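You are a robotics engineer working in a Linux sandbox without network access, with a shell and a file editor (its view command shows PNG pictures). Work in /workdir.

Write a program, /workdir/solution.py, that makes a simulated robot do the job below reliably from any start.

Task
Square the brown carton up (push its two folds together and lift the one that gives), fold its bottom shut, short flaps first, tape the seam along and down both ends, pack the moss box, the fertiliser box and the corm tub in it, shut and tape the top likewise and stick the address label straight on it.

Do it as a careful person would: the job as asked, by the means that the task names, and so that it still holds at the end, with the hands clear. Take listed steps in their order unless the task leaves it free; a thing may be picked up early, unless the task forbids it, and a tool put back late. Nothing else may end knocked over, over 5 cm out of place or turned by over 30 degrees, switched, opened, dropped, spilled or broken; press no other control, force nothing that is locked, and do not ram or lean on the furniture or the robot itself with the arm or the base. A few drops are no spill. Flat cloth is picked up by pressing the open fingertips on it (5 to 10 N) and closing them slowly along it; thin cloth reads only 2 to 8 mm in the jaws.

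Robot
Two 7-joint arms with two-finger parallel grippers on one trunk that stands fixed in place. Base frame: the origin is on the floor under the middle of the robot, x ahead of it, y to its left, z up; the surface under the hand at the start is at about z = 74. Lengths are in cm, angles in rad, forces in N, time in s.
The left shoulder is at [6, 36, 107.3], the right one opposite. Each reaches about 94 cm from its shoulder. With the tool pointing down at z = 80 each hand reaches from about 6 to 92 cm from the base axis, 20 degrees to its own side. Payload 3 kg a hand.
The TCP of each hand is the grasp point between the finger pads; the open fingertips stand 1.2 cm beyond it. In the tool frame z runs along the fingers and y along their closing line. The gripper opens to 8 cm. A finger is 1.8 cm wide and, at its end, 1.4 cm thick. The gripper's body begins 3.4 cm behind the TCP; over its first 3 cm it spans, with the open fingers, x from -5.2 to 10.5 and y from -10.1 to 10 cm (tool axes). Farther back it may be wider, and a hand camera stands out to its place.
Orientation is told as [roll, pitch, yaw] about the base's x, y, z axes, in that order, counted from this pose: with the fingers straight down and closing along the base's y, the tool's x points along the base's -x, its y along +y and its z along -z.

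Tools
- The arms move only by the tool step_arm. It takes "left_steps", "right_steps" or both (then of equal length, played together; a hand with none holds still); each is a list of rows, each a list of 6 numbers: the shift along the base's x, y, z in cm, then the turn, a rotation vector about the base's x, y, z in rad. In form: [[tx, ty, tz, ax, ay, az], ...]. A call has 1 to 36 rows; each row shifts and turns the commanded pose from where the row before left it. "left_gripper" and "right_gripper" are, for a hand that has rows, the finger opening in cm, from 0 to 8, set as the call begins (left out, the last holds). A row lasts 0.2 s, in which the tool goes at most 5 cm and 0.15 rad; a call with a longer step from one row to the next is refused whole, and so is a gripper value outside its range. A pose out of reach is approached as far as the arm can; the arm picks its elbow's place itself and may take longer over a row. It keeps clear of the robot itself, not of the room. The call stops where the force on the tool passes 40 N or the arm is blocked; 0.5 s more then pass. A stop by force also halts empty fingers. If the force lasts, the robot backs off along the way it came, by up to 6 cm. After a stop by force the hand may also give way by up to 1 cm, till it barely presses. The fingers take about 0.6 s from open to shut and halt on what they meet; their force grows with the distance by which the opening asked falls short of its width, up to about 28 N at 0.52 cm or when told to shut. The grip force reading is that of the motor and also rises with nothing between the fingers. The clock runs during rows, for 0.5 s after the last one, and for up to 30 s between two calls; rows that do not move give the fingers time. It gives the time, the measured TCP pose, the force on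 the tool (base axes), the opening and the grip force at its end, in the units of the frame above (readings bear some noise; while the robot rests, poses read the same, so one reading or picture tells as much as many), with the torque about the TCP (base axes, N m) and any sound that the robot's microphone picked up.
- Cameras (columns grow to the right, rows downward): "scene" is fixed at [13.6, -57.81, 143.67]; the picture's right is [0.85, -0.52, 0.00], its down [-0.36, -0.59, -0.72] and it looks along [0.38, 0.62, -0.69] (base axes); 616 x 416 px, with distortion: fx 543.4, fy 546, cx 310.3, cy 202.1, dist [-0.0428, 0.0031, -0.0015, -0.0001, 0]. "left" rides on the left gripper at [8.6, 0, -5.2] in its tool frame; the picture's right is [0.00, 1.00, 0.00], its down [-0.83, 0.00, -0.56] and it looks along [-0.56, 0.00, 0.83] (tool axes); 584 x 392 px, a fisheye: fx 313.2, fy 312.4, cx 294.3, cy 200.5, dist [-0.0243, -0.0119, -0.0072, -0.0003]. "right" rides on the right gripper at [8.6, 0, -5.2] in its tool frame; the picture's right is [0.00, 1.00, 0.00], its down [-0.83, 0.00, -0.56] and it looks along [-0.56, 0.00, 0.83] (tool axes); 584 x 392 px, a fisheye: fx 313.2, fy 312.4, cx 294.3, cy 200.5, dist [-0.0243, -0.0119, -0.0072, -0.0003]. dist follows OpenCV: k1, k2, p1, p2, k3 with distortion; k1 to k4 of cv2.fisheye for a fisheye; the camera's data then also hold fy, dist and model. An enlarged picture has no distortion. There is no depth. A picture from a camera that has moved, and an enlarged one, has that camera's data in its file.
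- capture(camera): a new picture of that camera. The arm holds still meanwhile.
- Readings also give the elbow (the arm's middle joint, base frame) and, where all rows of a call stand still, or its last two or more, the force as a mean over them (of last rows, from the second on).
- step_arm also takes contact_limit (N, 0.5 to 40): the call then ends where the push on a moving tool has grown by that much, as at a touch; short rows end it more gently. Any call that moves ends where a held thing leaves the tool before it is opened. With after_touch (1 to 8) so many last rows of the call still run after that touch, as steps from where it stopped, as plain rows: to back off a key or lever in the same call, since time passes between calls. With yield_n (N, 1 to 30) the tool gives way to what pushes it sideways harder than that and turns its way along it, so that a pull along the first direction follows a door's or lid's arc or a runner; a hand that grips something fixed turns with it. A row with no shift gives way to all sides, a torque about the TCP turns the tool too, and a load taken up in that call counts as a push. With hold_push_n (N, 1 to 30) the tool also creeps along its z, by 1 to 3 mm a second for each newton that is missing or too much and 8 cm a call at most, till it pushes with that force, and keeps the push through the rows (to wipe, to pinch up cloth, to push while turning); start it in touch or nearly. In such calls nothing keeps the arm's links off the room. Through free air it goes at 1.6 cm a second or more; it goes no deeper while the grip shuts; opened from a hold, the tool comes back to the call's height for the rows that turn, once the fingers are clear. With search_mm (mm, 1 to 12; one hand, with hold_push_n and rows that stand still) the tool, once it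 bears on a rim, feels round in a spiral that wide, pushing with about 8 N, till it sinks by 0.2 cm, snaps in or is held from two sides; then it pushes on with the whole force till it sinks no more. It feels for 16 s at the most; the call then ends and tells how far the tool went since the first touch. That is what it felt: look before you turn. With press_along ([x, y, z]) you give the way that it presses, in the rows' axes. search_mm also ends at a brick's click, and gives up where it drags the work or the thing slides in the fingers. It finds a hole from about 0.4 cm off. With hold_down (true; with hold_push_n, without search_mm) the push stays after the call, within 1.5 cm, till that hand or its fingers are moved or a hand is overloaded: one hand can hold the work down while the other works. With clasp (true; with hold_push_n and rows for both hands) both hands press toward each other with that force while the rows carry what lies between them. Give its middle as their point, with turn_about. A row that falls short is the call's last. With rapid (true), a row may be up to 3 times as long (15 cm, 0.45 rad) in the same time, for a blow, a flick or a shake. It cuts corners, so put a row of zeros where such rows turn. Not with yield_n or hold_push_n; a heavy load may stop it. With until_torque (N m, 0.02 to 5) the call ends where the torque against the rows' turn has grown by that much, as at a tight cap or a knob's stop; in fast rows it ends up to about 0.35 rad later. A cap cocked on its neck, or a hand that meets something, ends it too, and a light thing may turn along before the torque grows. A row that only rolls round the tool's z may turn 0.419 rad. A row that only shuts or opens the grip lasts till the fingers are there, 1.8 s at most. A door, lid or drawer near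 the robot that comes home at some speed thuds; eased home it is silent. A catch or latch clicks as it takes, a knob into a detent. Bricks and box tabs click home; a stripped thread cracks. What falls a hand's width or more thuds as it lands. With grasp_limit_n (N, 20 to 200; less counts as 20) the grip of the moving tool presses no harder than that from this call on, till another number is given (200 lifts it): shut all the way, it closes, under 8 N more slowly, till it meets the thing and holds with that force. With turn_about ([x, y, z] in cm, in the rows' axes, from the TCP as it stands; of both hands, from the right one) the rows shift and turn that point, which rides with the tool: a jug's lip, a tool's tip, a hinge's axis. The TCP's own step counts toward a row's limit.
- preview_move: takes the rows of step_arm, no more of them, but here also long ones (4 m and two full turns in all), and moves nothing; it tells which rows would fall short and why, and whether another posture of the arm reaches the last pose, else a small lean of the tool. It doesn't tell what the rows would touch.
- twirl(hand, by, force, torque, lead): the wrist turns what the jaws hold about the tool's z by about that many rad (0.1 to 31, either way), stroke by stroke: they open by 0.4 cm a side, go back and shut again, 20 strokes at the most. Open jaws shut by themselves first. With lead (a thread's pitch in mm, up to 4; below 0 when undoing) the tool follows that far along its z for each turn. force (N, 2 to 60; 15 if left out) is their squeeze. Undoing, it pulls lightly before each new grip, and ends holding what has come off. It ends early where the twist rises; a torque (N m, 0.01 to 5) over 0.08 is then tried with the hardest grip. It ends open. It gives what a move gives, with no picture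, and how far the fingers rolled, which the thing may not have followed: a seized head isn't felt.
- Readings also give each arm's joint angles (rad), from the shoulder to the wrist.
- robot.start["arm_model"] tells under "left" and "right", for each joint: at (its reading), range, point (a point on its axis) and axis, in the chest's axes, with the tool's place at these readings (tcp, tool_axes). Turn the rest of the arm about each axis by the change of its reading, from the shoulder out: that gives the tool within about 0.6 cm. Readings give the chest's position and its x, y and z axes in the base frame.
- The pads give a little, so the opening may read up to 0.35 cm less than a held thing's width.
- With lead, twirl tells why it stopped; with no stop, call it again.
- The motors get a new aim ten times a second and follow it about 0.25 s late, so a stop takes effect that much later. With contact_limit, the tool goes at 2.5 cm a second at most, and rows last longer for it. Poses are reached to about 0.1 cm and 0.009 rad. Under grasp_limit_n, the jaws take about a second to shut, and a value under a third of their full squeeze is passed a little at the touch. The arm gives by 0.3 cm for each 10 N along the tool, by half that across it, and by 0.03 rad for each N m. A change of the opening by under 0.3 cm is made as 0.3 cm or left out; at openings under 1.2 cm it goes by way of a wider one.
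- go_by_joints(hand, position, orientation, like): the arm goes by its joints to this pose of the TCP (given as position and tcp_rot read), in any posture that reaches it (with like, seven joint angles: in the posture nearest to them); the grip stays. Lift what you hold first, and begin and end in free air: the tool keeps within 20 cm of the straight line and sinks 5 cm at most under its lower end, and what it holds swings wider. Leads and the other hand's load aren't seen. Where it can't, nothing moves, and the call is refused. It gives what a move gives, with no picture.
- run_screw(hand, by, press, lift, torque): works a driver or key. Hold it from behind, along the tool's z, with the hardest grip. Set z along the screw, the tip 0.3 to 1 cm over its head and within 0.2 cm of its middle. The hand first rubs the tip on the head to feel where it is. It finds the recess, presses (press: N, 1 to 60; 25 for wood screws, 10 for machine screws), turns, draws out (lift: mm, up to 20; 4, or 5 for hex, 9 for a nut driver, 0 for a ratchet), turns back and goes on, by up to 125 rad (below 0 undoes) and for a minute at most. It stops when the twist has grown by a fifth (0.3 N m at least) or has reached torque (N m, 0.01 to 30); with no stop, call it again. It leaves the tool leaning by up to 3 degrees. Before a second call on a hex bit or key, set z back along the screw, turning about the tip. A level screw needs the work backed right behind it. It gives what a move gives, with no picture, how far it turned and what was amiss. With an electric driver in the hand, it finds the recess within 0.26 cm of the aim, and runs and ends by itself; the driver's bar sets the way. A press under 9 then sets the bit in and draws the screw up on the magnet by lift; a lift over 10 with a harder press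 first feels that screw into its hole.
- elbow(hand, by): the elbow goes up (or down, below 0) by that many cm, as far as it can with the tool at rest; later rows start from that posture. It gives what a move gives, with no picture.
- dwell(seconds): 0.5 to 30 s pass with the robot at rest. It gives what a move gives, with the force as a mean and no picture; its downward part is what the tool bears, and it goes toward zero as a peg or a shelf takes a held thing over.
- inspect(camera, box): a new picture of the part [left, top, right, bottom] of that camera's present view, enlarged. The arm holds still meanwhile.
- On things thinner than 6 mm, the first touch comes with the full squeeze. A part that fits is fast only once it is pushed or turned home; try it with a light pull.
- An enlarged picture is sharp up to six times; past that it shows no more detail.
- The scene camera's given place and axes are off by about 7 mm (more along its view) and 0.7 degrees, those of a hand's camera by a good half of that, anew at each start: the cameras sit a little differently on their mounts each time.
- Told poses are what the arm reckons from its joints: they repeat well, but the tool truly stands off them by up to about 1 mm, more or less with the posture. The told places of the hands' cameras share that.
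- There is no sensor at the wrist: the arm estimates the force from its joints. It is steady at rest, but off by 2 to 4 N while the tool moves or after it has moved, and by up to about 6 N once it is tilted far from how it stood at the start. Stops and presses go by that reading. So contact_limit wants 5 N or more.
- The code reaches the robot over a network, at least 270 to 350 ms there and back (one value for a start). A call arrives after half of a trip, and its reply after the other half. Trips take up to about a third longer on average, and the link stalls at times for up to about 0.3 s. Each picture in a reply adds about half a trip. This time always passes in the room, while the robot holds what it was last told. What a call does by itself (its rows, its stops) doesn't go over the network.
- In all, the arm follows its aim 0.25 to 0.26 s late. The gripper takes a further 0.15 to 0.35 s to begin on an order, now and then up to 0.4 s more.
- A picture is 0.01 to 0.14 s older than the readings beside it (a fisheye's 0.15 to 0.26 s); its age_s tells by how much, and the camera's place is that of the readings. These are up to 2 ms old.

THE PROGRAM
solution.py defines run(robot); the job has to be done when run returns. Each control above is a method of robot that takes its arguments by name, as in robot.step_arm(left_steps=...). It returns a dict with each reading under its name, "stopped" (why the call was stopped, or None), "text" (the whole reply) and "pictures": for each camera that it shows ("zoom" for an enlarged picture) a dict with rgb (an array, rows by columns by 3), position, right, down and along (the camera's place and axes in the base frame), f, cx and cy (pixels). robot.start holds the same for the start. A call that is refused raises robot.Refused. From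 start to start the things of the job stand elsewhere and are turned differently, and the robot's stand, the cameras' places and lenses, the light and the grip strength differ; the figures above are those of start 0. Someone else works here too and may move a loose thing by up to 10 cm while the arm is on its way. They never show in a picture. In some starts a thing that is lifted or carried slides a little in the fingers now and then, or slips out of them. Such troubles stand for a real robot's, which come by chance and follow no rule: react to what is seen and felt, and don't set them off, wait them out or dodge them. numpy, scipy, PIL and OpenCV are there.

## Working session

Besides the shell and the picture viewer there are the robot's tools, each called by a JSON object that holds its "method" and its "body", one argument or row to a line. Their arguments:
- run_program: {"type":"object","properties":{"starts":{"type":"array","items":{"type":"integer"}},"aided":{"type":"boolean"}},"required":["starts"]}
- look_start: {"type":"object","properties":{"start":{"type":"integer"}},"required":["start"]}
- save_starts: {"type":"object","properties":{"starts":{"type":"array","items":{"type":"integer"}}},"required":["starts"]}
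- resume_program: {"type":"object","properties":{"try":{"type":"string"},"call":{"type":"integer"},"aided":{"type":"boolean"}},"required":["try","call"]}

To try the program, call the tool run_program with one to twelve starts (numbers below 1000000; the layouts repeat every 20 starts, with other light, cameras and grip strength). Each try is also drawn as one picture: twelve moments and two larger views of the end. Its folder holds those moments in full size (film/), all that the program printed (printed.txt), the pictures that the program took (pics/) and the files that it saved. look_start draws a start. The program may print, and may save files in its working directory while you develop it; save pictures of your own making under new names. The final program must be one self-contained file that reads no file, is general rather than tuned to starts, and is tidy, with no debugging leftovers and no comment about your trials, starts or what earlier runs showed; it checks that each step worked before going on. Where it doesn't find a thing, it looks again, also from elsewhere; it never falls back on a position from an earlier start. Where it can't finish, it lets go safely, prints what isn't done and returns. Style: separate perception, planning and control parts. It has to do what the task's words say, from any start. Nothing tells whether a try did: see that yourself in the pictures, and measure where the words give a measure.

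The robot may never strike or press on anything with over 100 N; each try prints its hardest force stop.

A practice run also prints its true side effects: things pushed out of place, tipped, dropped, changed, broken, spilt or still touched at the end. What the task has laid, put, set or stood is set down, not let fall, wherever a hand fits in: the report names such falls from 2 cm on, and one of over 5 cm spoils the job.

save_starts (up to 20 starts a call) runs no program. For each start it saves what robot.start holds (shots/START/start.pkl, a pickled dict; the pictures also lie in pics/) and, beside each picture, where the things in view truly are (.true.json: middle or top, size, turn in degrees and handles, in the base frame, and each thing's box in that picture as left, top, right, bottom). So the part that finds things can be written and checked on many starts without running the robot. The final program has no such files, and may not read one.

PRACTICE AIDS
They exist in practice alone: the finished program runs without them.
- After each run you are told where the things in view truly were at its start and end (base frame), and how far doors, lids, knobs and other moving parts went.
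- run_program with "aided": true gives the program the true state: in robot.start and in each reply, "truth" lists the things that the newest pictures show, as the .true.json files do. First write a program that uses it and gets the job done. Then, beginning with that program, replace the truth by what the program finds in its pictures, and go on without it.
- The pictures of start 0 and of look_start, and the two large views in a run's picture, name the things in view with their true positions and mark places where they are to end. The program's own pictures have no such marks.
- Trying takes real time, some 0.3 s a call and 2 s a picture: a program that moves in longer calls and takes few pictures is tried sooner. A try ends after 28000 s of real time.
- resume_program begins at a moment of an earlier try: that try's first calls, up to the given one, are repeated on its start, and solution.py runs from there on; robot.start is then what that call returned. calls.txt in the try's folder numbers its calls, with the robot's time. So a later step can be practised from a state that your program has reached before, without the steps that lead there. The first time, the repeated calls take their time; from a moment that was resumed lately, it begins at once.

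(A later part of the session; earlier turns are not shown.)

```bash
cd /workdir && cat src/44_job*
```

```text
# ======================================================================================
# Control: the job
# ======================================================================================

UNKNOWN_BENCH = [upright_box(60, -10, 0, 80, 200, 17), upright_box(98, -10, 0, 50, 200, 27)]


class Job:
    """The steps of the job. Each looks before it acts, checks its result and raises Trouble if that is wrong."""

    def __init__(self, robot):
        self.hands = Hands(robot)
        self.planner = self.hands.planner
        self.eyes = Eyes(self.hands)
        self.world = None
        self.places = {}
        self.surveys = 0
        self.views = []
        self.states = []
        self.held = self.lost = self.gun_home = None
        self.gun_longer = 0.0

    def note(self, **changes):
        self.world = replace(self.world, **changes)
        self.planner.boxes = self.world.boxes()

    def travel(self, hand, posture, *poses):
        self.hands.travel(hand, list(poses), POSTURE[posture])

    def travel_both(self, postures, *pairs):
        for k, hand in enumerate(HANDS):
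            self.travel(hand, postures[k], *[pair[k] for pair in pairs])

    def park(self, *hands):
        for hand in hands:
            self.hands.park(hand, self.world.carton.y)

    # ---------------------------------------------------------------------------- looking

    def survey(self):
        self.planner.boxes = UNKNOWN_BENCH
        offset = 4 * self.surveys * heading(140 * self.surveys)
        self.surveys += 1
        self.world = find_world(self.eyes.survey(offset))
        self.note()

    def views_round(self, target, facing, azimuths, elevation=58, distance=38):
        """Views of the target by both hands, from so many degrees to either side of the way it is faced."""
        views = []
        self.park("right")
        for hand, sign in (("left", -1), ("right", 1)):
            views += self.eyes.look(hand, *[viewpoint(target, facing + sign * azimuth, elevation, distance)
                                            for azimuth in azimuths])
            self.park(hand)
        for view in views:
            view.hide([box.widened() for box in self.world.gun.boxes()])
        return views

    def look_at_flat(self):
        flat = self.world.carton
        for azimuths, distance in (((35,), 42), ((10, 70), 48)):
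            views = self.views_round(flat.at(0, 0, TABLE), 0, azimuths, 62, distance)
            seen = fit_outline(views, "card", [flat], 28) or find_flat_carton(views)
            if seen:
                self.note(carton=seen)
                return seen
        raise Trouble("the flat carton was not found")

    def look_at_carton(self, *guesses):
        """Finds the carton in one of the guessed states; till then the hands keep clear of the first."""
        self.note(carton=guesses[0])
        for azimuths, distance in (((95, 35), 38), ((70, 10), 45)):
            self.views = self.views_round(guesses[0].middle, guesses[0].yaw + 90, azimuths, distance=distance)
            seen = find_carton(self.views, guesses)
            if seen:
                self.note(carton=seen)
                return seen
        raise Trouble("the carton was not found as it should be")

    # ---------------------------------------------------------------------------- the goods

    def look_for_article(self, last):
        """Looks where the article was, then ever farther round that place; more views then tell how it rests."""
        for offset, azimuth in ((0 * X, -20), (-8 * X + 8 * Y, 20), (8 * X - 8 * Y, -40), (-10 * X - 10 * Y, 0)):
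            views = self.eyes.look("left", viewpoint(last.at(0, 0, TABLE) + offset, azimuth, 62, 40))
            seen = views and find_article(views, last.name, True, near=last.values(), within=25.0, bench=self.world.bench)
            if seen:
                views += self.eyes.look("left", *[viewpoint(seen.at(0, 0, TABLE), side, 50, 32) for side in (50, -70)])
                seen = find_article(views, last.name, True, near=seen.values(), within=5.0) or seen
                self.note(goods={**self.world.goods, last.name: seen})
                return
        raise Trouble("the %s was not found" % last.name)

    def reach_for(self, grips):
        """Brings the left hand to 9 cm short of the first of the grips that it can reach."""
        for grip in grips[:12]:
            with suppress(NoWay):
                self.travel("left", "overhead", backed(grip.pose, 9), grip.pose)
                return grip
        raise Trouble("no grip can be reached")

    def close_in(self, name, pitches):
        """Lowers the open jaws round an article, by another grip if the hand lands on something."""
        hands, failed = self.hands, []
        for _ in range(8):
            article = self.world.goods[name]
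            ranked = rank_grips(article, self.world.boxes(without=article), pitches)
            grip = self.reach_for([grip for _, grip in ranked if not any(map(grip.resembles, failed))])
            seen = fit_outline(self.eyes.look("left"), GOODS[name][0], [article], 9, PRINTED)
            if seen is None:
                self.look_for_article(article)
                continue
            self.note(goods={**self.world.goods, name: seen})
            if seen.near(article, 1.0, 8):
                turn = yawed(seen.yaw - article.yaw)
                grip.pose = seen.at(0, 0, 0) + turn @ (grip.pose[0] - article.at(0, 0, 0)), turn @ grip.pose[1]
                hands.go("left", backed(grip.pose, 4), step=2, grip=grip.opening)
                if not hands.go("left", grip.pose, step=0.5, contact_limit=9):
                    return seen, grip
                hands.go("left", backed(grip.pose, 9), step=1.5)
                failed.append(grip)
        raise Trouble("the jaws could not be set round the %s" % name)

    def take(self, name, pitches=(0, 20, 35)):
        """Picks an article up with the left hand; gives it and the grip."""
        hands = self.hands
        self.park("right")
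        article, grip = self.close_in(name, pitches)
        hands.grip("left", 0, grasp_limit_n=20)
        if abs(hands.opening("left") - grip.width) > 0.6:
            hands.grip("left", grip.opening)
            self.lost = article
            raise Trouble("the %s is not in the jaws" % name)
        self.note(goods={key: thing for key, thing in self.world.goods.items() if key != name})
        self.held, self.planner.load["left"] = (article, grip), grip.load(article)
        hands.go("left", backed(grip.pose, 2), step=0.7)
        hands.go("left", backed(grip.pose, 9), step=2.5)
        return article, grip

    def let_go_of(self, grip):
        if self.hands.opening("left") < grip.width - 0.6:
            raise Trouble("the load has left the jaws")
        self.hands.grip("left", min(8.0, grip.width + 1.2))
        self.held, self.planner.load["left"] = None, NO_LOAD

    def set_down(self, article, grip):
        """Puts the held article on the table as given."""
        ranked = rank_grips(article, self.world.boxes(), (grip.pitch,))
        pose = self.reach_for([option for _, option in ranked if option.width == grip.width]).pose
        self.hands.go("left", backed(pose, 1.5), step=2)
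        self.hands.go("left", backed(pose, 0.05), step=0.3, contact_limit=8)
        self.let_go_of(grip)
        self.note(goods={**self.world.goods, article.name: article})
        self.hands.go("left", backed(pose, 9), step=2)

    def make_room(self, occupied):
        """Sets aside the goods that are in the way of the occupied balls."""
        for name, article in list(self.world.goods.items()):
            if gap_to_boxes(occupied, [article.boxes()[0].widened()]) < GOODS_GAP:
                spot = free_spot(self.planner, self.world, article, occupied)
                if spot is not article:
                    self.set_down(spot, self.take(name)[1])

    # ---------------------------------------------------------------------------- squaring

    def lay_out(self):
        """Chooses the places to work in and clears them."""
        self.planner.boxes = self.world.fixed_boxes()
        for stage in (BOTTOM, TURNING, TOP):
            self.places[stage] = choose_work_place(self.planner, self.world, stage, self.world.goods.values())
        track = choose_squaring_track(self.planner, self.world)
        self.places[SQUARING] = FlatCarton(*track[-1])
        self.note()
        self.make_room(np.vstack([*at_places(DRAG_BALLS, track)] + [stage.occupied(place) for stage, place in self.places.items()]))

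    def place_flat(self):
        goal = self.places[SQUARING]
        for _ in range(3):
            flat = self.look_at_flat()
            if flat.near(goal, 1.5, 5):
                return flat
            self.slide([FlatCarton(*place) for place in drag_track(self.world, goal.values())[0]])
        raise Trouble("the flat carton could not be slid into place")

    def still_there(self, flat):
        seen = fit_outline(self.eyes.look("left") + self.eyes.look("right"), "card", [flat], 28, whole=0.1)
        return seen is not None and seen.near(flat, 1.0, 4)

    def slide(self, track):
        hands = self.hands
        self.travel_both(("slide left", "slide right"), drag_pair(track[0], 9), drag_pair(track[0], 0), drag_pair(track[-1], 0))
        if not self.still_there(track[0]):
            return
        hands.both(drag_pair(track[0], 1.5), step=2, grip=5)
        hands.both(drag_pair(track[0], 0.6), step=0.3)
        unloaded = [hands.force(hand)[2] for hand in HANDS]
        hands.both(drag_pair(track[0], -0.15), step=0.15)
        lifts = [np.clip((hands.force(hand)[2] - zero - 10) / 33, -0.3, 0.3) for hand, zero in zip(HANDS, unloaded)]
        pressed = [[shifted(pose, lift * Z) for pose, lift in zip(drag_pair(flat, -0.15), lifts)] for flat in track]
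        hands.both(pressed[0], pressed[0], step=0.15)
        hands.both(*pressed[1:], step=1.0, turn=0.05)
        hands.both(drag_pair(track[-1], 9), step=2)
        self.note(carton=track[-1])

    def square(self):
        if isinstance(self.world.carton, FlatCarton):
            for _ in range(3):
                flat = self.place_flat()
                self.travel_both(("flat left", "flat right"), fold_pair(flat, 1, 9), fold_pair(flat, 1, 0.25),
                                 opening_pairs(flat, 33)[-1])
                if self.still_there(flat):
                    break
            self.states = [squared(flat), flat]
            self.open_out(flat)
        if abs(self.world.carton.skew) > 15:
            raise Trouble("the carton has sprung back")

    def open_out(self, flat):
        """Pushes the folds together, lifts the right one and swings the walls past square, since they spring back."""
        hands = self.hands
        hands.both(fold_pair(flat, 1, 2), step=2, grip=3)
        hands.both(fold_pair(flat, 1, 0.25), fold_pair(flat, 0.2, 0.25), step=0.3)
        if not hands.go("right", fold_lift(flat, 30, 0.9), step=0.15, contact_limit=6):
            raise Trouble("the folds were not where they were seen")
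        span = 30 + (hands.aim["right"][0] - fold_lift(flat, 30, 0.9)[0]) @ flat.along
        pairs = opening_pairs(flat, span)
        hands.both(pairs[0], step=0.2)
        hands.both(pairs[1], step=0.3)
        if (hands.force("right") - hands.force("left")) @ flat.along < 12:
            raise Trouble("the fingers slid off the fold")
        for pair in pairs[2:]:
            hands.both(pair, step=0.5, turn=0.06)
        self.note(carton=squared(flat))
        hands.go("right", wall_arc(flat, span, 79, 0.6), step=0.2)
        hands.go("left", *[shifted(pairs[-1][0], up * Z - back * flat.along) for back, up in ((1, 1), (5, 20), (14, 25))], step=2)
        hands.go("right", *[wall_arc(flat, span, *at) for at in ((90, 0.55), (100, 0.55), (110, 0.3), (120, 0), (128, -0.1))], step=1)
        hands.go("right", wall_arc(flat, span, 138, -0.15), step=0.15, contact_limit=8)
        hands.go("right", *[wall_arc(flat, span, angle, -0.15) for angle in (130, 120, 110, 100, 90)], step=1)
        hands.go("right", *[shifted(hands.aim["right"], out * flat.along + up * Z) for out, up in ((1, 1), (3, 14))], step=1.5)
        self.look_at_carton(squared(flat))

    # ---------------------------------------------------------------------------- turning

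    def carry_by_flap(self, grip, way, standing):
        """Takes the carton by a flap, leads that through the poses of the way and sets it down standing as given."""
        hands = self.hands
        self.travel("left", "stand up", shifted(backed(grip, 6), 8 * Z), grip, *way[2::3])
        hands.go("left", backed(grip, 6), backed(grip, 3), step=2, grip=3)
        if hands.go("left", grip, step=0.5, contact_limit=9):
            raise Trouble("the fingers met the flap's edge")
        hands.grip("left", 0, grasp_limit_n=200)
        hands.go("left", *way, step=1.5, turn=0.08)
        hands.go("left", stand_pose(standing, standing, 1, 0.6), step=1)
        hands.go("left", stand_pose(standing, standing, 1, 0.05), step=0.2)
        hands.grip("left", 3)
        hands.go("left", backed(hands.aim["left"], 10), step=2)

    def stand(self, goal):
        """Stands the lying carton up at the goal, or takes it there if it stands elsewhere."""
        for _ in range(3):
            carton = self.world.carton
            aim = replace(goal, yaw=goal.yaw - carton.skew)
            if carton.stance == "lying":
                grip, way = stand_pose(carton, aim, 0), [stand_pose(carton, aim, k / 9, min(3, k)) for k in range(1, 10)]
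            elif not carton.near(goal, 2.5, 8):
                places = [blend(carton, aim, k / 2) for k in range(3)]
                grip, way = stand_pose(carton, carton, 1), [stand_pose(place, place, 1, 0.6) for place in places]
            else:
                return
            self.states = [goal, replace(goal, x=carton.x, y=carton.y), carton]
            self.carry_by_flap(grip, way, aim)
            self.look_at_carton(*self.states)
        if self.world.carton.stance == "lying":
            raise Trouble("the carton does not stand")

    def stand_on_flaps(self):
        self.stand(self.places[BOTTOM])

    def lay_down(self):
        """Clasps the carton by its short walls and tips it away from the robot."""
        hands, standing = self.hands, self.world.carton
        if standing.stance == "lying":
            return
        lying = self.places[TURNING]
        self.states = [standing, lying, replace(lying, x=standing.x, y=standing.y)]

        def pair(part, half_width, lift=0.0):
            return clasp_pair(standing, lying, part, half_width, lift)

        self.travel_both(("clasp left", "clasp right"), pair(0, 13, 12), pair(0, 10), pair(0.5, 10), pair(1, 10))
        hands.both(pair(0, 12, 3), step=3, grip=5)
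        hands.both(pair(0, 12), step=1)
        hands.both(pair(0, 11), step=1)
        hands.both(pair(0, 9.95), step=0.2)
        hands.both(pair(0, 9.95, 1.5), step=0.5)
< truncated lines 296-376 >
...hort_flaps(self):
        """The right hand keeps the short flaps flat. The empty carton tips easily, so it is held between their tips."""
        hands, carton = self.hands, self.world.carton
        if carton.stance == "upright":
            hands.go("right", short_flap_holder(carton, 5.5), step=2, grip=8)
            hands.go("right", short_flap_holder(carton, -0.3), step=0.4)
        else:
            hands.go("right", short_flap_holder(carton, 3), step=2, grip=2.8)
            hands.go("right", short_flap_holder(carton, -0.2), step=0.6)
            hands.grip("right", 4.6)
            hands.go("right", short_flap_holder(carton, -1.4), step=0.3)

    def fold_long_flaps(self):
        """Folds both long flaps over the short ones and creases them, so that they stay half shut."""
        hands, carton = self.hands, self.world.carton
        if min(carton.flaps[0][2:]) > 36:
            return
        self.states = [carton, carton.with_flaps(90, 90, CREASED[2], carton.flaps[0][3]), carton.with_flaps(*CREASED)]
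        near, far = [min(angle, 0) for angle in carton.flaps[0][2:]]
        start = near_flap_pose(carton, near - 16)
        near_way = [near_flap_pose(carton, angle) for angle in (near / 2, 0, 20, 45, 70, 94)]
        far_way = [far_flap_pose(carton, angle) for angle in (far, far * 2 / 3, far / 3, 0, 20, 45, 70, 97)]
        self.travel("left", "near side", shifted(backed(start, 4), 3 * Z), *near_way[1::2])
        self.travel("right", "far side", short_flap_holder(carton, 12), short_flap_holder(carton, 0), far_way[0])
        self.hold_short_flaps()
        hands.go("left", start, step=1.5, grip=5)
        hands.go("left", *near_way, step=0.5)
        hands.go("left", shifted(near_way[-1], -0.65 * Z), step=0.2)
        if carton.stance == "on flaps":
            hands.grip("right", 3)
        hands.go("right", short_flap_holder(carton, 3, 3.3), short_flap_holder(carton, 9, 4), step=1)
        outside = shifted(far_way[0], 2 * carton.side)
        hands.go("right", shifted(outside, 7 * Z), step=2, grip=5)
        hands.go("right", outside, step=1)
        hands.go("right", *far_way, step=0.5)
        hands.wait(6)
        hands.both(*[(near_flap_pose(carton, angle), far_flap_pose(carton, angle)) for angle in (70, 45, 20)], step=0.7)
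        hands.both((shifted(near_flap_pose(carton, -10), 7 * Z), shifted(far_flap_pose(carton, 0), 12 * Z)), step=1.5)
        if min(self.look_at_carton(carton.with_flaps(*CREASED), carton).flaps[0][2:]) < 36:
            raise Trouble("the long flaps have sprung back")

    # ---------------------------------------------------------------------------- taping

    def hold_shut(self, carton):
        """The left hand presses both long flaps down at once."""
        hands = self.hands
        self.travel("left", "hold shut", seam_holder(carton, 9), seam_holder(carton, 0))
        hands.go("left", seam_holder(carton, 5), step=1.5, grip=8)
        hands.go("left", seam_holder(carton, 0.6), step=0.3)
        hands.go("left", seam_holder(carton, -0.9), step=0.2)
        self.note(carton=carton.with_flaps(*SHUT))

    def take_gun(self):
        hands = self.hands
        for turn, distance in ((30, 30), (-10, 38), (30, 30), (60, 44)):
            views = self.eyes.look("right", viewpoint(self.world.gun.at(-3, 0, 77), self.world.gun.yaw + turn, 65, distance))
            gun = views and find_gun(views, self.world.gun)
            if not gun:
                continue
            self.note(gun=gun)
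            self.travel("right", "overhead", gun_grip(gun, 9), gun_grip(gun))
            seen = fit_outline(self.eyes.look("right"), "green", [gun], 20, whole=0.2)
            if seen and seen.near(gun, 0.8, 4):
                break
        else:
            raise Trouble("the tape gun was not found")
        hands.go("right", gun_grip(gun, 3), step=2, grip=4.5)
        if hands.go("right", gun_grip(gun), step=0.4, contact_limit=9):
            raise Trouble("the fingers landed on the tape gun")
        hands.grip("right", 0)
        if abs(hands.opening("right") - 2.2) > 0.4:
            raise Trouble("the tape gun is not in the jaws")
        self.gun_home = self.gun_home or gun
        self.note(gun=None)
        self.planner.load["right"] = GUN_BALLS
        hands.go("right", gun_grip(gun, 3), step=0.5)
        hands.go("right", gun_grip(gun, 9), step=2)

    def put_gun_back(self):
        hands, gun = self.hands, self.gun_home
        self.travel("right", "overhead", gun_grip(gun, 9), gun_grip(gun))
        hands.go("right", gun_grip(gun, 1.5), step=2)
        hands.go("right", gun_grip(gun, -0.05), step=0.2, contact_limit=12)
        hands.grip("right", 4.5)
        self.planner.load["right"] = NO_LOAD
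        self.note(gun=gun)
        hands.go("right", gun_grip(gun, 9), step=2)

    def roll(self, carton, stations, **options):
        self.hands.go("right", *tape_poses(carton, stations, self.gun_longer), **options)

    def anchor_tape(self, carton):
        """Rolls the gun up the left wall, pressing harder each time, till the tape is heard to come off the roll."""
        for deeper, lean in ((0, 10), (0.4, 10), (0.4, 15), (0.9, 6)):
            stations = [(along + deeper, height, lean) for along, height, _ in TAPE_UP]
            self.roll(carton, TAPE_START[2:], step=1)
            self.hands.sounds.clear()
            self.roll(carton, stations, step=0.3)
            if "rip" in self.hands.sounds:
                return
            self.roll(carton, [(TAPE_START[2][0], *stations[-1][1:])], step=1)
        self.roll(carton, TAPE_START[::-1], step=2)
        raise Trouble("the tape does not stick to the carton")

    def start_tape(self, carton):
        """Sticks the tape to the left wall and draws it onto the top, where the roller's push is set by feel."""
        self.gun_longer = 0.0
        self.travel("right", "tape", *tape_poses(carton, TAPE_START + TAPE_ALONG[:1]))
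        self.roll(carton, TAPE_START[1:2], step=2)
        unloaded = self.hands.force("right")[2]
        self.anchor_tape(carton)
        self.roll(carton, TAPE_CORNER, step=0.3)
        for _ in range(3):
            excess = self.hands.force("right")[2] - unloaded - 11
            if abs(excess) < 3.5:
                break
            self.gun_longer += excess / 25
            self.roll(carton, TAPE_CORNER[-1:], step=0.15)
        self.roll(carton, TAPE_ALONG[:1], step=0.3)

    def finish_tape(self, carton):
        """Rolls the gun down the right wall, pressing harder each time, till tape is heard to come off the roll."""
        for deeper in (0, 0.45, 0.9):
            self.roll(carton, TAPE_DOWN[:1], step=0.6)
            self.hands.sounds.clear()
            self.roll(carton, [(along - deeper, *rest) for along, *rest in TAPE_DOWN[1:]], step=0.3)
            if "rip" in self.hands.sounds:
                return

    def end_tape(self, carton):
        """The left hand moves behind the gun, which rolls on along the seam and down the right wall and cuts."""
        hands = self.hands
        hands.go("left", seam_holder(carton, 2), step=0.6)
        hands.go("left", *holder_change(carton), step=2)
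        self.roll(carton, TAPE_ALONG[1:], step=0.6)
        hands.go("left", end_holder(carton, 2), step=1.5)
        hands.go("left", end_holder(carton, -0.8), step=0.3)
        self.roll(carton, TAPE_OVER, step=0.3, turn=0.04)
        self.finish_tape(carton)
        hands.sounds.clear()
        for station in TAPE_CUT:
            self.roll(carton, [station], step=0.5, turn=0.04)
            if "snap" in hands.sounds:
                break
        self.roll(carton, TAPE_AWAY, step=0.6)
        hands.go("left", end_holder(carton, 2), end_holder(carton, 10, -6), step=1.5)
        if "snap" not in hands.sounds:
            print("The tape was not heard to be cut.")

    def tape(self):
        carton = self.world.carton
        if carton.flaps[0] == SHUT and not untaped_parts(carton, self.views):
            return
        self.states = [carton]
        self.take_gun()
        self.travel("right", "overhead", (vec(52, carton.y - 36, 112), self.hands.aim["right"][1]))
        self.hold_shut(carton)
        self.start_tape(carton)
        self.states = [carton.with_flaps(*CREASED), carton.with_flaps(*SHUT)]
        self.end_tape(carton)
        self.park("left")
        self.put_gun_back()
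        carton = self.look_at_carton(*self.states[::-1])
        bare = untaped_parts(carton, self.views) if min(carton.flaps[0]) > 80 else ["the seam"]
        if bare:
            raise Trouble("there is no tape on " + " and ".join(bare))

    # ---------------------------------------------------------------------------- the label

    def take_label(self):
        hands, label = self.hands, self.world.feeder.label()
        views = self.eyes.look("left", viewpoint(label.at(0, 0, label.z), label.yaw, 48, 22))
        label = find_label(views, label)
        if label is None:
            raise Trouble("the label was not found")
        grip = label_grip(label)
        self.travel("left", "take label", shifted(grip, 3 * Z - 6 * label.along), grip)
        hands.go("left", shifted(grip, -3 * label.along), step=1.5, grip=5)
        hands.go("left", grip, step=0.5)
        hands.grip("left", 0, grasp_limit_n=200)
        hands.go("left", shifted(grip, 1.5 * (Z - label.along)), step=0.3)
        hands.go("left", *[shifted(grip, up * Z - back * label.along) for back, up in ((4, 5), (8, 12))], step=0.8)
        self.planner.load["left"] = LABEL_BALLS

    def stick_label(self):
        hands, spot = self.hands, label_spot(self.world.carton)
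        if self.planner.load["left"] is not LABEL_BALLS:
            self.take_label()
        self.travel("left", "lay label", label_lay(spot, 10), label_lay(spot))
        self.travel("right", "press label", label_press(spot, 9, 9), label_press(spot, 2.9, 0))
        hands.go("left", label_lay(spot, 3), step=1.5)
        hands.go("left", label_lay(spot, 0.1), step=0.25)
        hands.go("right", label_press(spot, 2.9, 2), step=1, grip=2.5)
        hands.go("right", label_press(spot, 2.9, -0.5), step=0.25)
        hands.grip("left", 1.5)
        self.planner.load["left"] = NO_LOAD
        hands.go("left", backed(label_lay(spot, 0.1), 3), step=0.3)
        hands.go("left", backed(label_lay(spot, 0.1), 18), step=2)
        hands.go("right", label_press(spot, 2.9, 2), step=0.7)
        for along in (0.0, -2.9):
            hands.go("right", label_press(spot, along, 1.5, 12), step=1.5)
            hands.go("right", label_press(spot, along, -0.45, 12), step=0.25)
            hands.go("right", label_press(spot, along, 1.5, 12), step=0.7)
        hands.go("right", label_press(spot, 6, 14, 12), step=2)
        carton = self.look_at_carton(self.world.carton)
        label = find_label(self.views, label_spot(carton))
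        if label is None:
            raise Trouble("the label is not seen on the carton")
        if abs(wrap(label.yaw - carton.yaw, 180)) > 8:
            print("The label is not straight.")

    # ---------------------------------------------------------------------------- after trouble

    def free_right_hand(self):
        if self.world and self.world.gun is None:
            if abs(self.hands.opening("right") - 2.2) < 0.6:
                self.put_gun_back()
            else:
                x, y, _ = self.hands.aim["right"][0]
                self.planner.load["right"] = NO_LOAD
                self.note(gun=replace(self.gun_home, x=x, y=y))

    def free_left_hand(self):
        if self.held:
            article, grip = self.held
            if self.hands.opening("left") > grip.width - 0.6:
                self.set_down(article, grip)
            else:
                x, y, _ = self.hands.aim["left"][0]
                self.lost, self.held, self.planner.load["left"] = replace(article, x=x, y=y), None, NO_LOAD
                self.hands.grip("left", 8)

    def get_clear(self):
        """Takes the hands off the work and puts down what they hold, as far as that goes."""
        for hand, free in (("right", self.free_right_hand), ("left", self.free_left_hand)):
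            self.hands.aim[hand] = self.hands.pose(hand)
            with suppress(Trouble):
                if self.planner.load[hand] is NO_LOAD and self.hands.opening(hand) < 2.4:
                    self.hands.grip(hand, 3)
            self.hands.withdraw(hand)
            with suppress(Trouble):
                free()

    def take_stock(self):
        """Finds the carton in one of the states that the step may have left it in, and whatever was dropped."""
        self.free_right_hand()
        self.free_left_hand()
        if self.states and isinstance(self.states[0], Carton):
            self.look_at_carton(*self.states)
        if self.lost:
            packing = isinstance(self.world.carton, Carton)
            if not (packing and self.is_packed(self.lost.name)):
                self.look_for_article(self.lost)
            self.lost = None

    def attempt(self, name, step, tries=4):
        """Runs the step till it has worked; tells whether it has."""
        self.states = [self.world.carton] if self.world else []
        for count in range(tries):
            try:
                if count:
                    self.take_stock()
                step()
                return True
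            except Trouble as trouble:
                print("Trouble while trying to %s: %s." % (name, trouble))
                self.get_clear()
        return False

    def leave(self):
        """Ends with open hands that are clear of everything."""
        for hand in HANDS if self.world else ():
            with suppress(Trouble):
                self.park(hand)
                if self.planner.load[hand] is NO_LOAD:
                    self.hands.grip(hand, 8)

    def steps(self):
        return [("look the bench over", self.survey),
                ("make room", self.lay_out),
                ("square the carton", self.square),
                ("stand it bottom up", self.stand_on_flaps),
                ("fold the bottom's short flaps", self.fold_short_flaps),
                ("fold the bottom's long flaps", self.fold_long_flaps),
                ("tape the bottom", self.tape),
                ("lay the carton down", self.lay_down),
                ("stand it upright", self.stand_upright),
                ("spread the top's long flaps", self.spread_flaps),
                *[("pack the " + name, partial(self.pack, name)) for name in GOODS],
                ("fold the top's short flaps", self.fold_short_flaps),
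                ("fold the top's long flaps", self.fold_long_flaps),
                ("tape the top", self.tape),
                ("stick the label on", self.stick_label)]


def run(robot):
    job = Job(robot)
    steps = job.steps()
    while steps and job.attempt(*steps[0]):
        steps.pop(0)
    job.leave()
    print("Not done: %s." % "; ".join(name for name, _ in steps) if steps else "The job is done.")
```

```bash
cd /workdir && sed -n 294,378p src/44_job*; cat src/40_hands*
```

```text
        hands.both(pair(0, 9.95), step=0.2)
        hands.both(pair(0, 9.95, 1.5), step=0.5)
        hands.both(*[pair(k / 9, 9.95, 1.5) for k in range(1, 10)], step=1.5, turn=0.1)
        hands.both(pair(1, 9.95, 0.3), pair(1, 10.8, 0.3), step=0.3)
        hands.both(pair(1, 12, 0.3), pair(1, 12, 5), step=1)
        hands.both(pair(1, 14, 18), step=3)
        self.look_at_carton(lying)

    def stand_upright(self):
        self.stand(replace(self.places[TOP], flaps=(OPEN, SHUT)))

    # ---------------------------------------------------------------------------- packing

    def spread_flaps(self):
        """Bends the long flaps outwards, so that the hand can reach down into the carton."""
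        hands, carton = self.hands, self.world.carton
        self.travel_both(("spread left", "far side"), *[spread_pair(carton, *at) for at in ((22, 10), (22,), (-100,))])
        hands.both(spread_pair(carton, 22, 4), step=2, grip=5)
        hands.both(spread_pair(carton, 22), step=1)
        hands.both(*[spread_pair(carton, angle) for angle in range(0, -101, -20)], step=0.5)
        hands.wait(5)
        hands.both(*[spread_pair(carton, *at) for at in ((-70,), (-40,), (-30, 3))], step=1)
        hands.both(spread_pair(carton, -30, 12), step=3)
        spread = carton.with_flaps(*carton.flaps[0][:2], -57, -57)
        if max(self.look_at_carton(spread, carton).flaps[0][2:]) > -35:
            raise Trouble("the long flaps do not stay spread")

    def is_packed(self, name):
        """Whether the article's colour shows inside the carton, from over its own half or the other one."""
        carton, (along, floor) = self.world.carton, PACKING[name]
        inside = patch(carton.at(0, 0, floor + 3), 9 * carton.along, 5.5 * carton.side)
        for half, posture in sorted(((3, "pack, camera left"), (-3, "pack, camera right")), key=lambda way: -way[0] * along):
            self.travel("left", posture, pack_pose(carton, half, 100))
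            if coloured_share(self.eyes.look("left"), GOODS[name][0], inside) > 0.03:
                return True
        return False

    def pack(self, name):
        if name not in self.world.goods:
            return
        hands, carton = self.hands, self.world.carton
        along, floor = PACKING[name]
        article, grip = self.take(name)
        if grip.pitch:
            self.set_down(free_spot(self.planner, self.world, article, TOP.occupied(carton)), grip)
            article, grip = self.take(name, pitches=(0,))
        inward = -np.sign(along)
        low = max(79.9, floor + article.size[2] + TIP - GRIP_DEPTH + 0.1)
        self.travel("left", "pack, camera left" if along > 0 else "pack, camera right",
                    pack_pose(carton, along + inward, 100), pack_pose(carton, along, low))
        hands.go("left", pack_pose(carton, along + inward, 92), step=3)
        hands.go("left", pack_pose(carton, along + inward, low + 5), pack_pose(carton, along, low + 2.5), step=1)
        hands.go("left", pack_pose(carton, along, low), step=0.3, contact_limit=25)
        self.let_go_of(grip)
        hands.go("left", pack_pose(carton, along + inward / 2, 86), step=1)
        hands.go("left", pack_pose(carton, along + inward, 100), step=3)
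        if not self.is_packed(name):
            self.lost = replace(article, x=carton.x, y=carton.y)
            raise Trouble("the %s is not seen in the carton" % name)

    # ---------------------------------------------------------------------------- closing

    def fold_short_flaps(self):
        """Bends both short flaps well past flat, as far as the load allows, since they spring back."""
        hands, carton = self.hands, self.world.carton
        radius, limits, rest = (3.3, (121, 106), 60) if carton.stance == "upright" else (2.3, (150, 150), 80)

        def pair(angle):
            return short_flap_pair(carton, angle, radius, np.interp(angle, [0, 60, 150], [60, 50, 44]), limits)

        start = min(-25, *[angle - 20 for angle in carton.flaps[0][:2]])
        self.travel_both(("end left", "end right"), [shifted(backed(pose, 4), 8 * Z) for pose in pair(start)], pair(start), pair(120))
        hands.both(pair(start), step=2, grip=4)
        hands.both(*[pair(angle) for angle in (0, 20, 40, 60, 90, limits[1] - 25)], step=0.5)
        hands.both(pair(limits[0]), step=0.15)
        hands.wait(7)
        hands.both(pair(100), pair(rest - 5), [shifted(backed(pose, 4), 2 * Z) for pose in pair(rest - 5)], step=0.6)
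        hands.both([shifted(backed(pose, 10), 10 * Z) for pose in pair(rest - 5)], step=3)
        folded = carton.with_flaps(rest, rest, *carton.flaps[0][2:])
        if min(self.look_at_carton(folded, carton).flaps[0][:2]) < 40:
            raise Trouble("the short flaps have sprung back")

    def hold_short_flaps(self):
        """The right hand keeps the short flaps flat. The empty carton tips easily, so it is held between their tips."""
        hands, carton = self.hands, self.world.carton
# ======================================================================================
# Control: the hands
# ======================================================================================

class Hands:
    """Moves the two arms and keeps their latest readings."""

    def __init__(self, robot):
        self.robot = robot
        self.reading = robot.start
        self.planner = Planner(robot.start)
        self.aim = {hand: self.pose(hand) for hand in HANDS}
        self.sounds = []

    def pose(self, hand):
        turn = Rotation.from_euler("xyz", self.reading[hand + "_tcp_rot"]).as_matrix()
        return vec(*self.reading[hand + "_position"]), turn @ TOOL_DOWN

    def joints(self, hand):
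        return vec(*self.reading[hand + "_joint angles"])

    def force(self, hand):
        return vec(*self.reading[hand + "_ft_force"])

    def opening(self, hand):
        return self.reading[hand + "_opening"]

    def balls(self, hand):
        return self.planner.balls(hand, self.joints(hand))

    def _note(self, reply):
        self.reading = reply
        for hand in HANDS:
            self.planner.opening[hand] = self.opening(hand)
        for line in reply["text"].splitlines():
            if line.startswith("heard:"):
                self.sounds += [word.strip() for word in line[len("heard:"):].split(",")]

    def wait(self, seconds):
        self._note(self.robot.dwell(seconds=seconds))

    def _rows(self, paths, step, turn):
        rows = {hand: [] for hand in paths}
        paths = {hand: [self.aim[hand]] + path for hand, path in paths.items()}
        for i in range(max(map(len, paths.values())) - 1):
            legs = {}
            for hand, path in paths.items():
                a, b = path[min(i, len(path) - 1)], path[min(i + 1, len(path) - 1)]
                legs[hand] = np.r_[b[0] - a[0], turn_between(a[1], b[1])]
            size = max(max(np.linalg.norm(leg[:3]) / step, np.linalg.norm(leg[3:]) / turn) for leg in legs.values())
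            count = max(1, math.ceil(size - 1e-6))
            for hand, leg in legs.items():
                rows[hand] += [(leg / count).tolist()] * count
        return rows

    def move(self, paths, step=4.0, turn=0.13, grip=None, **options):
        """Plays {hand: poses} together; step (cm) and turn (rad) are the most for one row.

        With a contact_limit it tells whether the hand touched something.
        """
        rows = self._rows(paths, step, turn)
        if grip is not None:
            options.update({hand + "_gripper": grip for hand in paths})
        for first in range(0, len(next(iter(rows.values()))), 36):
            steps = {hand + "_steps": rows[hand][first:first + 36] for hand in rows}
            self._note(self.robot.step_arm(**steps, **options))
            if self.reading["stopped"]:
                self.aim.update({hand: self.pose(hand) for hand in paths})
                if "contact_limit" in options:
                    return True
                raise Trouble("a move was stopped: " + self.reading["stopped"])
        for hand, path in paths.items():
            self.aim[hand], (position, axes) = path[-1], self.pose(hand)
            give = 1.2 + np.linalg.norm(self.force(hand)) / 15
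            twist = np.linalg.norm(turn_between(axes, path[-1][1]))
            if np.linalg.norm(position - path[-1][0]) > give or twist > 0.1:
                self.aim[hand] = self.pose(hand)
                raise Trouble("the %s hand fell short of its aim" % hand)
        return False

    def go(self, hand, *poses, **options):
        return self.move({hand: list(poses)}, **options)

    def both(self, *pairs, **options):
        """Plays (left pose, right pose) pairs."""
        return self.move({hand: [pair[k] for pair in pairs] for k, hand in enumerate(HANDS)}, **options)

    def grip(self, hand, opening, **options):
        self.go(hand, *[self.aim[hand]] * 6, grip=opening, **options)

    def travel(self, hand, poses, posture):
        """Goes round all obstacles to the first pose, in a posture that suits the poses after it too."""
        start = self.joints(hand)
        for q in self.planner.way(hand, start, poses, [vec(*posture), start], self.balls(other(hand))):
            self._swing(hand, q)
        if np.linalg.norm(self.aim[hand][0] - poses[0][0]) > 0.8:
            self.go(hand, poses[0])

    def park(self, hand, y):
        """Takes the hand up and to its own side of y; the right shoulder also turns out of the left wrist's way."""
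        if hand == "left":
            pose, posture = (vec(38, y + 33, 112), TOOL_DOWN), POSTURE["overhead"]
        else:
            pose, posture = self.planner.arms[hand].pose(POSTURE["parked right"]), POSTURE["parked right"]
        if np.linalg.norm(self.aim[hand][0] - pose[0]) > 3:
            self.travel(hand, [pose], posture)

    def withdraw(self, hand):
        """Gently takes the hand off whatever it touches and lifts it, as far as that goes."""
        for back, up in ((2.5, 1), (3, 6), (0, 10)):
            self.aim[hand] = self.pose(hand)
            if self.aim[hand][0][2] < 104:
                with suppress(Trouble):
                    self.go(hand, shifted(backed(self.aim[hand], back), up * Z), step=0.5, contact_limit=20)

    def _swing(self, hand, q):
        arm = self.planner.arms[hand]
        position, axes = arm.pose(q)
        angles = Rotation.from_matrix(axes @ TOOL_DOWN.T).as_euler("xyz")
        try:
            self._note(self.robot.go_by_joints(hand=hand, position=position.tolist(),
                                               orientation=angles.tolist(), like=q.tolist()))
        except self.robot.Refused:
            start = self.joints(hand)
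            count = int(np.abs(q - start).max() / 0.12) + 2
            self.go(hand, *[arm.pose(between) for between in np.linspace(start, q, count)[1:]])
            return
        self.aim[hand] = self.pose(hand)
        if self.reading["stopped"]:
            raise Trouble("a move was stopped: " + self.reading["stopped"])

    def shoot(self, hand):
        """A picture from the hand's camera, with what is needed to place it."""
        picture = self.robot.capture(camera=hand)["pictures"][hand]
        return Shot(hand, picture, self.pose(hand), self.opening(hand), self.balls(other(hand)))


class Eyes:
    """Takes the hand cameras to viewpoints and turns their pictures into views."""

    def __init__(self, hands):
        self.hands = hands
        self.mounts, self.tables = {}, {}

    def _shots(self, hand, viewpoints):
        shots = []
        for pose in viewpoints:
            try:
                self.hands.travel(hand, [pose], POSTURE["overhead"])
            except NoWay:
                continue
            shots.append(self.hands.shoot(hand))
        return shots

    def _view(self, shot):
        return View(shot, self.mounts[shot.hand], self.tables[shot.hand])

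    def survey(self, offset):
        """Views of the whole bench, which also tell how the cameras sit and how they show the table."""
        viewpoints = {hand: [shifted(pose, offset) for pose in survey_viewpoints(hand)] for hand in HANDS}
        self.hands.travel("right", viewpoints["right"][-1:], POSTURE["overhead"])
        shots = {"left": self._shots("left", viewpoints["left"]), "right": self._shots("right", viewpoints["right"][::-1])}
        if min(map(len, shots.values())) < 3:
            raise Trouble("the bench could not be looked over")
        self.mounts = find_mounts(shots["left"] + shots["right"])
        self.tables = {hand: table_tints(shots[hand]) for hand in HANDS}
        return [self._view(shot) for hand in HANDS for shot in shots[hand]]

    def look(self, hand, *viewpoints):
        """Views from those of the viewpoints that can be reached; without any, from where the hand is."""
        shots = self._shots(hand, viewpoints) if viewpoints else [self.hands.shoot(hand)]
        return [self._view(shot) for shot in shots]
```

```bash
cd /workdir && cat src/32_strokes* 
```

```text
# ======================================================================================
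# Planning: the strokes of the job
# ======================================================================================

# Joint angles that suit each kind of stroke; the planner starts its search from them.
POSTURE = {
    "overhead": (0.0, 0.0, 0.0, 2.2, 0.0, 1.0, 0.0),
    "parked right": (1.5, 0.0, -1.9, 2.05, 0.0, 1.1, -0.4),
    "slide left": (0.45, 0.6, 0.15, 2.2, 0.0, 0.35, -0.3),
    "slide right": (0.2, 0.5, 0.1, 2.3, 0.0, 0.3, 1.0),
    "flat left": (0.45, 0.6, 0.15, 2.2, 0.0, 0.35, -1.0),
    "flat right": (1.0, 0.6, -0.8, 2.45, 1.3, 0.55, 0.9),
    "end left": (0.3, 0.4, 0.3, 2.2, 1.6, 0.7, 0.7),
    "end right": (0.3, 0.5, -0.6, 2.3, 1.3, 1.4, 0.4),
    "near side": (1.0, 0.1, 0.3, 2.4, -1.4, 1.0, -0.8),
    "far side": (0.2, 0.3, 0.0, 1.8, 0.0, 1.5, -3.0),
    "stand up": (0.7, 0.4, 0.5, 2.35, -1.8, 1.1, -0.5),
    "hold shut": (1.7, 1.3, -1.1, 1.5, 0.6, 1.1, 1.7),
    "tape": (-0.1, 0.7, 0.5, 1.2, 0.4, 2.4, 0.2),
    "clasp left": (0.3, 0.5, 0.3, 2.3, 2.2, 1.2, -0.9),
    "clasp right": (0.1, 0.5, -0.5, 2.4, 1.4, 1.8, -0.8),
    "spread left": (1.0, 0.1, 0.3, 2.4, -1.0, 1.0, 0.0),
    "pack, camera left": (0.5, 0.4, 0.3, 1.8, -0.1, 1.3, -0.8),
    "pack, camera right": (1.8, 1.1, -1.5, 1.6, 1.1, 1.5, 1.8),
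    "take label": (0.3, 0.4, 0.1, 2.3, -2.3, 0.5, -2.1),
    "lay label": (0.8, 0.5, 0.0, 2.0, 1.6, 0.6, -0.6),
    "press label": (0.3, 0.5, -0.6, 2.3, 1.3, 1.4, -2.7),
}
TIP, EDGE, FINGER, CARD = 1.2, 0.85, 1.4, 0.35


def leaning(point, inward, tilt, edge=0.0, camera_up=True):
    """Fingers tilted from the vertical towards inward, with their upper (+) or lower (-) tip edge at the point."""
    fingers, up = sin(tilt) * inward - cos(tilt) * Z, cos(tilt) * inward + sin(tilt) * Z
    return point - TIP * fingers - edge * up, axes_zx(fingers, up if camera_up else -up)


def inwards(thing):
    """The ways towards the middle for the left hand and the right hand."""
    return thing.along, -thing.along


def blend(first, second, part):
    start = first.values()[:3]
    x, y, yaw = start + part * (second.values()[:3] - start)
    return replace(first, x=x, y=y, yaw=yaw)


def drag_pair(flat, height):
    """Both hands' fingertips so far above the flat carton."""
    camera_side = heading(flat.yaw + 225)
    return [leaning(flat.at(along, 0, TABLE + top + height), camera_side, 0) for along, top in ((-11, 0.9), (11, 1.1))]


def fold_stop(flat, along, tilt=4.0, height=0.25):
    """The left fingertips against the left fold, which has moved on by along."""
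    return leaning(flat.at(along - 16.5, 0, TABLE + height), flat.along, tilt, EDGE, camera_up=False)


def fold_lift(flat, along, height):
    """The right fingertips in the right fold, measured from where the left fold lay."""
    return leaning(flat.at(along - 16.5, 0, TABLE + height), -flat.along, 4, EDGE)


def fold_pair(flat, gap, height):
    """Both hands so far outside the folds."""
    return fold_stop(flat, -gap, height=height), fold_lift(flat, 33 + gap, max(height, 0.9))


def opening_pairs(flat, span):
    """The left fold is pushed along the table while the right one is lifted, so that the walls rise."""
    stages = [(2, 1.4, 4, 0.25), (8, 1.3, 4, 0.25), (13, 1.0, 4, 0.3), (20, 0.8, 4, 0.35), (30, 0.7, 4, 0.4),
              (40, 0.6, 10, 0.7), (50, 0.5, 17, 0.9), (60, 0.3, 23, 1.05), (70, 0.2, 27, 1.15), (79, 0.1, 27, 1.15)]
    return [(fold_stop(flat, 12.9 - 13 * cos(angle) + squeeze / 2, tilt, height),
             fold_lift(flat, span - squeeze / 2, 0.45 + 13 * sin(angle))) for angle, squeeze, tilt, height in stages]


def wall_arc(flat, span, angle, press=0.0):
    """The right fingertips on the upper right fold as the walls swing to this angle."""
    return fold_lift(flat, span - 13 * cos(79) + 13 * cos(angle), 0.45 + 13 * sin(angle) - press)


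def squared(flat):
    return Carton(*flat.at(4.1, 0, 0)[:2], flat.yaw)


def stand_pose(lying, standing, part, lift=0.0):
    """The left hand on the near flap of the left wall, part of the way from lying to standing."""
    now, angle = blend(lying, standing, part), 90 * part
    foot = Carton.MIDDLE[standing.stance] - TABLE + 0.1
    middle = now.at(0, 0, TABLE + Carton.SHORT * cos(angle) + foot * sin(angle) + lift)
    turn = rotation(-now.along, angle)
    tool = rotation(-now.along, angle - 60) @ axes_zy(-Z, now.along)
    return middle + turn @ (-10.17 * now.along - 9.7 * now.side + 2 * Z), tool


def clasp_pair(standing, lying, part, half_width, lift=0.0):
    """Both hands' fingertips on the short walls, part of the way from standing to lying."""
    now, angle = blend(standing, lying, part), 90 * part
    middle = now.at(0, 0, TABLE + 11.05 * cos(angle) + Carton.SHORT * sin(angle) + lift)
    point = middle + rotation(-now.along, angle) @ (2.5 * Z - 4 * now.side)
    roll, pair = rotation(-now.along, angle - 60), []
    for inward in inwards(now):
        position, axes = leaning(-half_width * inward, inward, 83)
        pair.append((point + roll @ position, roll @ axes))
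    return pair


def flap_pose(hinge, inward, angle, radius, tilt, camera_up=True):
    """Fingertips that roll on a flap's outer face without sliding; their lower edge bears at the radius."""
    along, face = sin(angle) * inward + cos(angle) * Z, sin(angle) * Z - cos(angle) * inward
    if angle > 90 - tilt:
        return leaning(hinge + radius * along + CARD * face, inward, tilt, -EDGE, camera_up)
    if angle >= -tilt:
        return leaning(hinge + (radius + 2 * EDGE) * along + CARD * face, inward, tilt, EDGE, camera_up)
    rim = leaning(hinge + Carton.FLAP * along + CARD * face, inward, tilt, EDGE, camera_up)
    return backed(rim, radius + 2 * EDGE - Carton.FLAP)


def short_flap_pair(carton, angle, radius, tilt, limits=(180, 180)):
    return [flap_pose(carton.middle + 4.2 * Z - 10 * inward, inward, min(angle, limit), radius, tilt)
            for inward, limit in zip(inwards(carton), limits)]


def short_flap_holder(carton, height, back=2.7):
    """The right hand with one finger at the tip of each short flap."""
    return leaning(carton.middle + (4.55 + height) * Z + back * carton.side, -carton.side, 15, -EDGE, camera_up=False)


def near_flap_pose(carton, angle, radius=3.9):
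    tilt = np.interp(angle, [45, 94], [70, 64])
    return flap_pose(carton.middle + 4.55 * Z - 6.5 * carton.side, carton.side, angle, radius, tilt)


def far_flap_pose(carton, angle):
    hinge = carton.middle + 4.55 * Z + 6.5 * carton.side - 3 * carton.along
    return flap_pose(hinge, -carton.side, angle, 3.8, np.interp(angle, [-57, 0], [5, 20]), camera_up=False)


def spread_pair(carton, angle, lift=0.0):
    """Both hands hooked inside the long flaps."""
    pair = []
    for inward, last_tilt in ((carton.side, 18), (-carton.side, 0)):
        along, face = sin(angle) * inward + cos(angle) * Z, cos(angle) * inward - sin(angle) * Z
        point = carton.middle + (4.55 + lift) * Z - 6.5 * inward + 5 * along + 0.2 * face
        pair.append(leaning(point, inward, np.interp(angle, [-80, 0, 22], [last_tilt, 28, 30]), -EDGE, camera_up=False))
    return pair


def seam_point(carton, along, height, side=0.0):
    return carton.middle + (4.8 + height) * Z + along * carton.along + side * carton.side


def seam_holder(carton, height, along=5.0, side=0.0, turn=35.0):
    """The open left hand with one finger on each long flap, aslant so that the gun can pass."""
    return leaning(seam_point(carton, along, height, side), yawed(turn) @ carton.side, 52, -EDGE, camera_up=False)


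def end_holder(carton, height, side=-4.4):
    """The open left hand beside the laid tape."""
    return seam_holder(carton, height, -4.4, side, 10)


def holder_change(carton):
    """The left hand's way from the seam to where it waits for the gun to pass."""
    return [seam_holder(carton, 2.5, 5, -4), seam_holder(carton, 4, -1, -8, 25), end_holder(carton, 4, -8)]


# The gun is gripped next to its roll, with the hand tilted so that the handle rests against the camera.
GUN_GRIP, GUN_TILT = vec(-4.2, -1.72, 0.0), 17.0
GUN_AXES = np.column_stack([(-cos(GUN_TILT), 0, sin(GUN_TILT)), Y, (-sin(GUN_TILT), 0, -cos(GUN_TILT))])
ROLLER = GUN_AXES @ vec(18.35, -3.28, 0.0)
GUN_BALLS = placed(np.array(
    row_of_balls((-14, -1.7, 0), (-3, -1.7, 0), 1.6, 6) + row_of_balls((14.2, -5, -1.7), (14.2, -5, 1.7), 1.3, 3)
    + row_of_balls((-2, -2, -1.3), (12, -3.5, -1.3), 1.6, 7)
    + [np.r_[point, 2.9] for point in disc(vec(*Gun.HUB, 0), 3)[::3]]), (-GUN_AXES @ GUN_GRIP, GUN_AXES))

# The roller's way as (along, height over the top, the gun's lean): up the left wall, along the seam, down the right wall.
TAPE_START = [(-13.5, 4, 10), (-13.3, -3.8, 10), (-12.3, -3.8, 10)]
TAPE_UP = [(-10.5, -3.8, 10), (-10.5, -1.2, 10)]
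TAPE_CORNER = [(-10.5, 0, 10), (-10.7, 0.5, 10), (-10.5, 1.0, 10), (-9.3, 1.0, 8), (-8, 0.8, 8)]
TAPE_ALONG = [(-5.5, 0.8, 8), (8.5, 0.8, 10)]
# Past the right corner the roller only grazes the carton; pressed there, it would jam and prise the jaws open.
TAPE_OVER = [(10.3 + radius * sin(turn), radius * cos(turn) - 0.05, 10 + turn / 2)
             for turn, radius in ((0, 0.9), (22, 0.9), (45, 1.0), (68, 1.15), (90, 1.25))]
TAPE_DOWN = [(11.45, -1.3, 62), (10.75, -1.8, 68), (10.7, -4.6, 70)]
TAPE_CUT = [(11.35, -4.6, lean) for lean in (55, 45, 38, 33, 29, 25)]
TAPE_AWAY = [(13, -4.6, 25), (16, -3, 25), (17, 6, 25)]


def gun_grip(gun, height=0.0):
    return gun.at(*GUN_GRIP[:2], 76.9 + height), yawed(gun.yaw) @ GUN_AXES.T


def tape_poses(carton, stations, longer=0.0):
    """Tool poses for the roller's stations; the roller stands so much farther from the jaws than usual."""
    poses = []
    for along, height, lean in stations:
        nose = -cos(lean) * Z - sin(lean) * carton.along
        roll = sin(lean) * Z - cos(lean) * carton.along
        tool = np.column_stack([nose, roll, np.cross(nose, roll)]) @ GUN_AXES.T
        poses.append((seam_point(carton, along, height) - tool @ ROLLER - longer * nose, tool))
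    return poses


# Where each of the goods goes: its place along the carton and the height that it rests at.
PACKING = {"moss box": (4.0, 74.8), "fertiliser box": (4.0, 78.8), "corm tub": (-4.0, 74.8)}


def pack_pose(carton, along, z):
    """The hand over the carton's long axis, its camera over the other half."""
    return carton.at(along, 0, z), axes_zx(-Z, -np.sign(along) * carton.along)


LABEL_BALLS = np.array(row_of_balls((0, 0, 3), (0, 0, 7), 3.2, 3))


def label_grip(label):
    """The jaws, tilted to clear the table, round the end of the label that juts from the feeder."""
    fingers = cos(40) * label.along - sin(40) * Z
    return label.at(-1.43, 0, label.z + 0.4) - (1.35 + TIP) * fingers, axes_zx(fingers, -label.side)


def label_spot(carton):
    """Where the label is to lie: on the near half of the top, along the seam."""
    x, y, z = seam_point(carton, 0, 0, -3.2)
    return Label(x, y, carton.yaw, z)


def label_lay(spot, height=0.0):
    """The held label slants down so that its free third lies on the spot."""
    fingers = cos(46) * spot.along - sin(46) * Z
    return spot.at(1.43, 0, spot.z + height) - 5.1 * fingers, axes_zx(fingers, -spot.side)


def label_press(spot, along, height, tilt=42.0):
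    return leaning(spot.at(along, 0, spot.z + height), -spot.along, tilt, -EDGE, camera_up=False)
```

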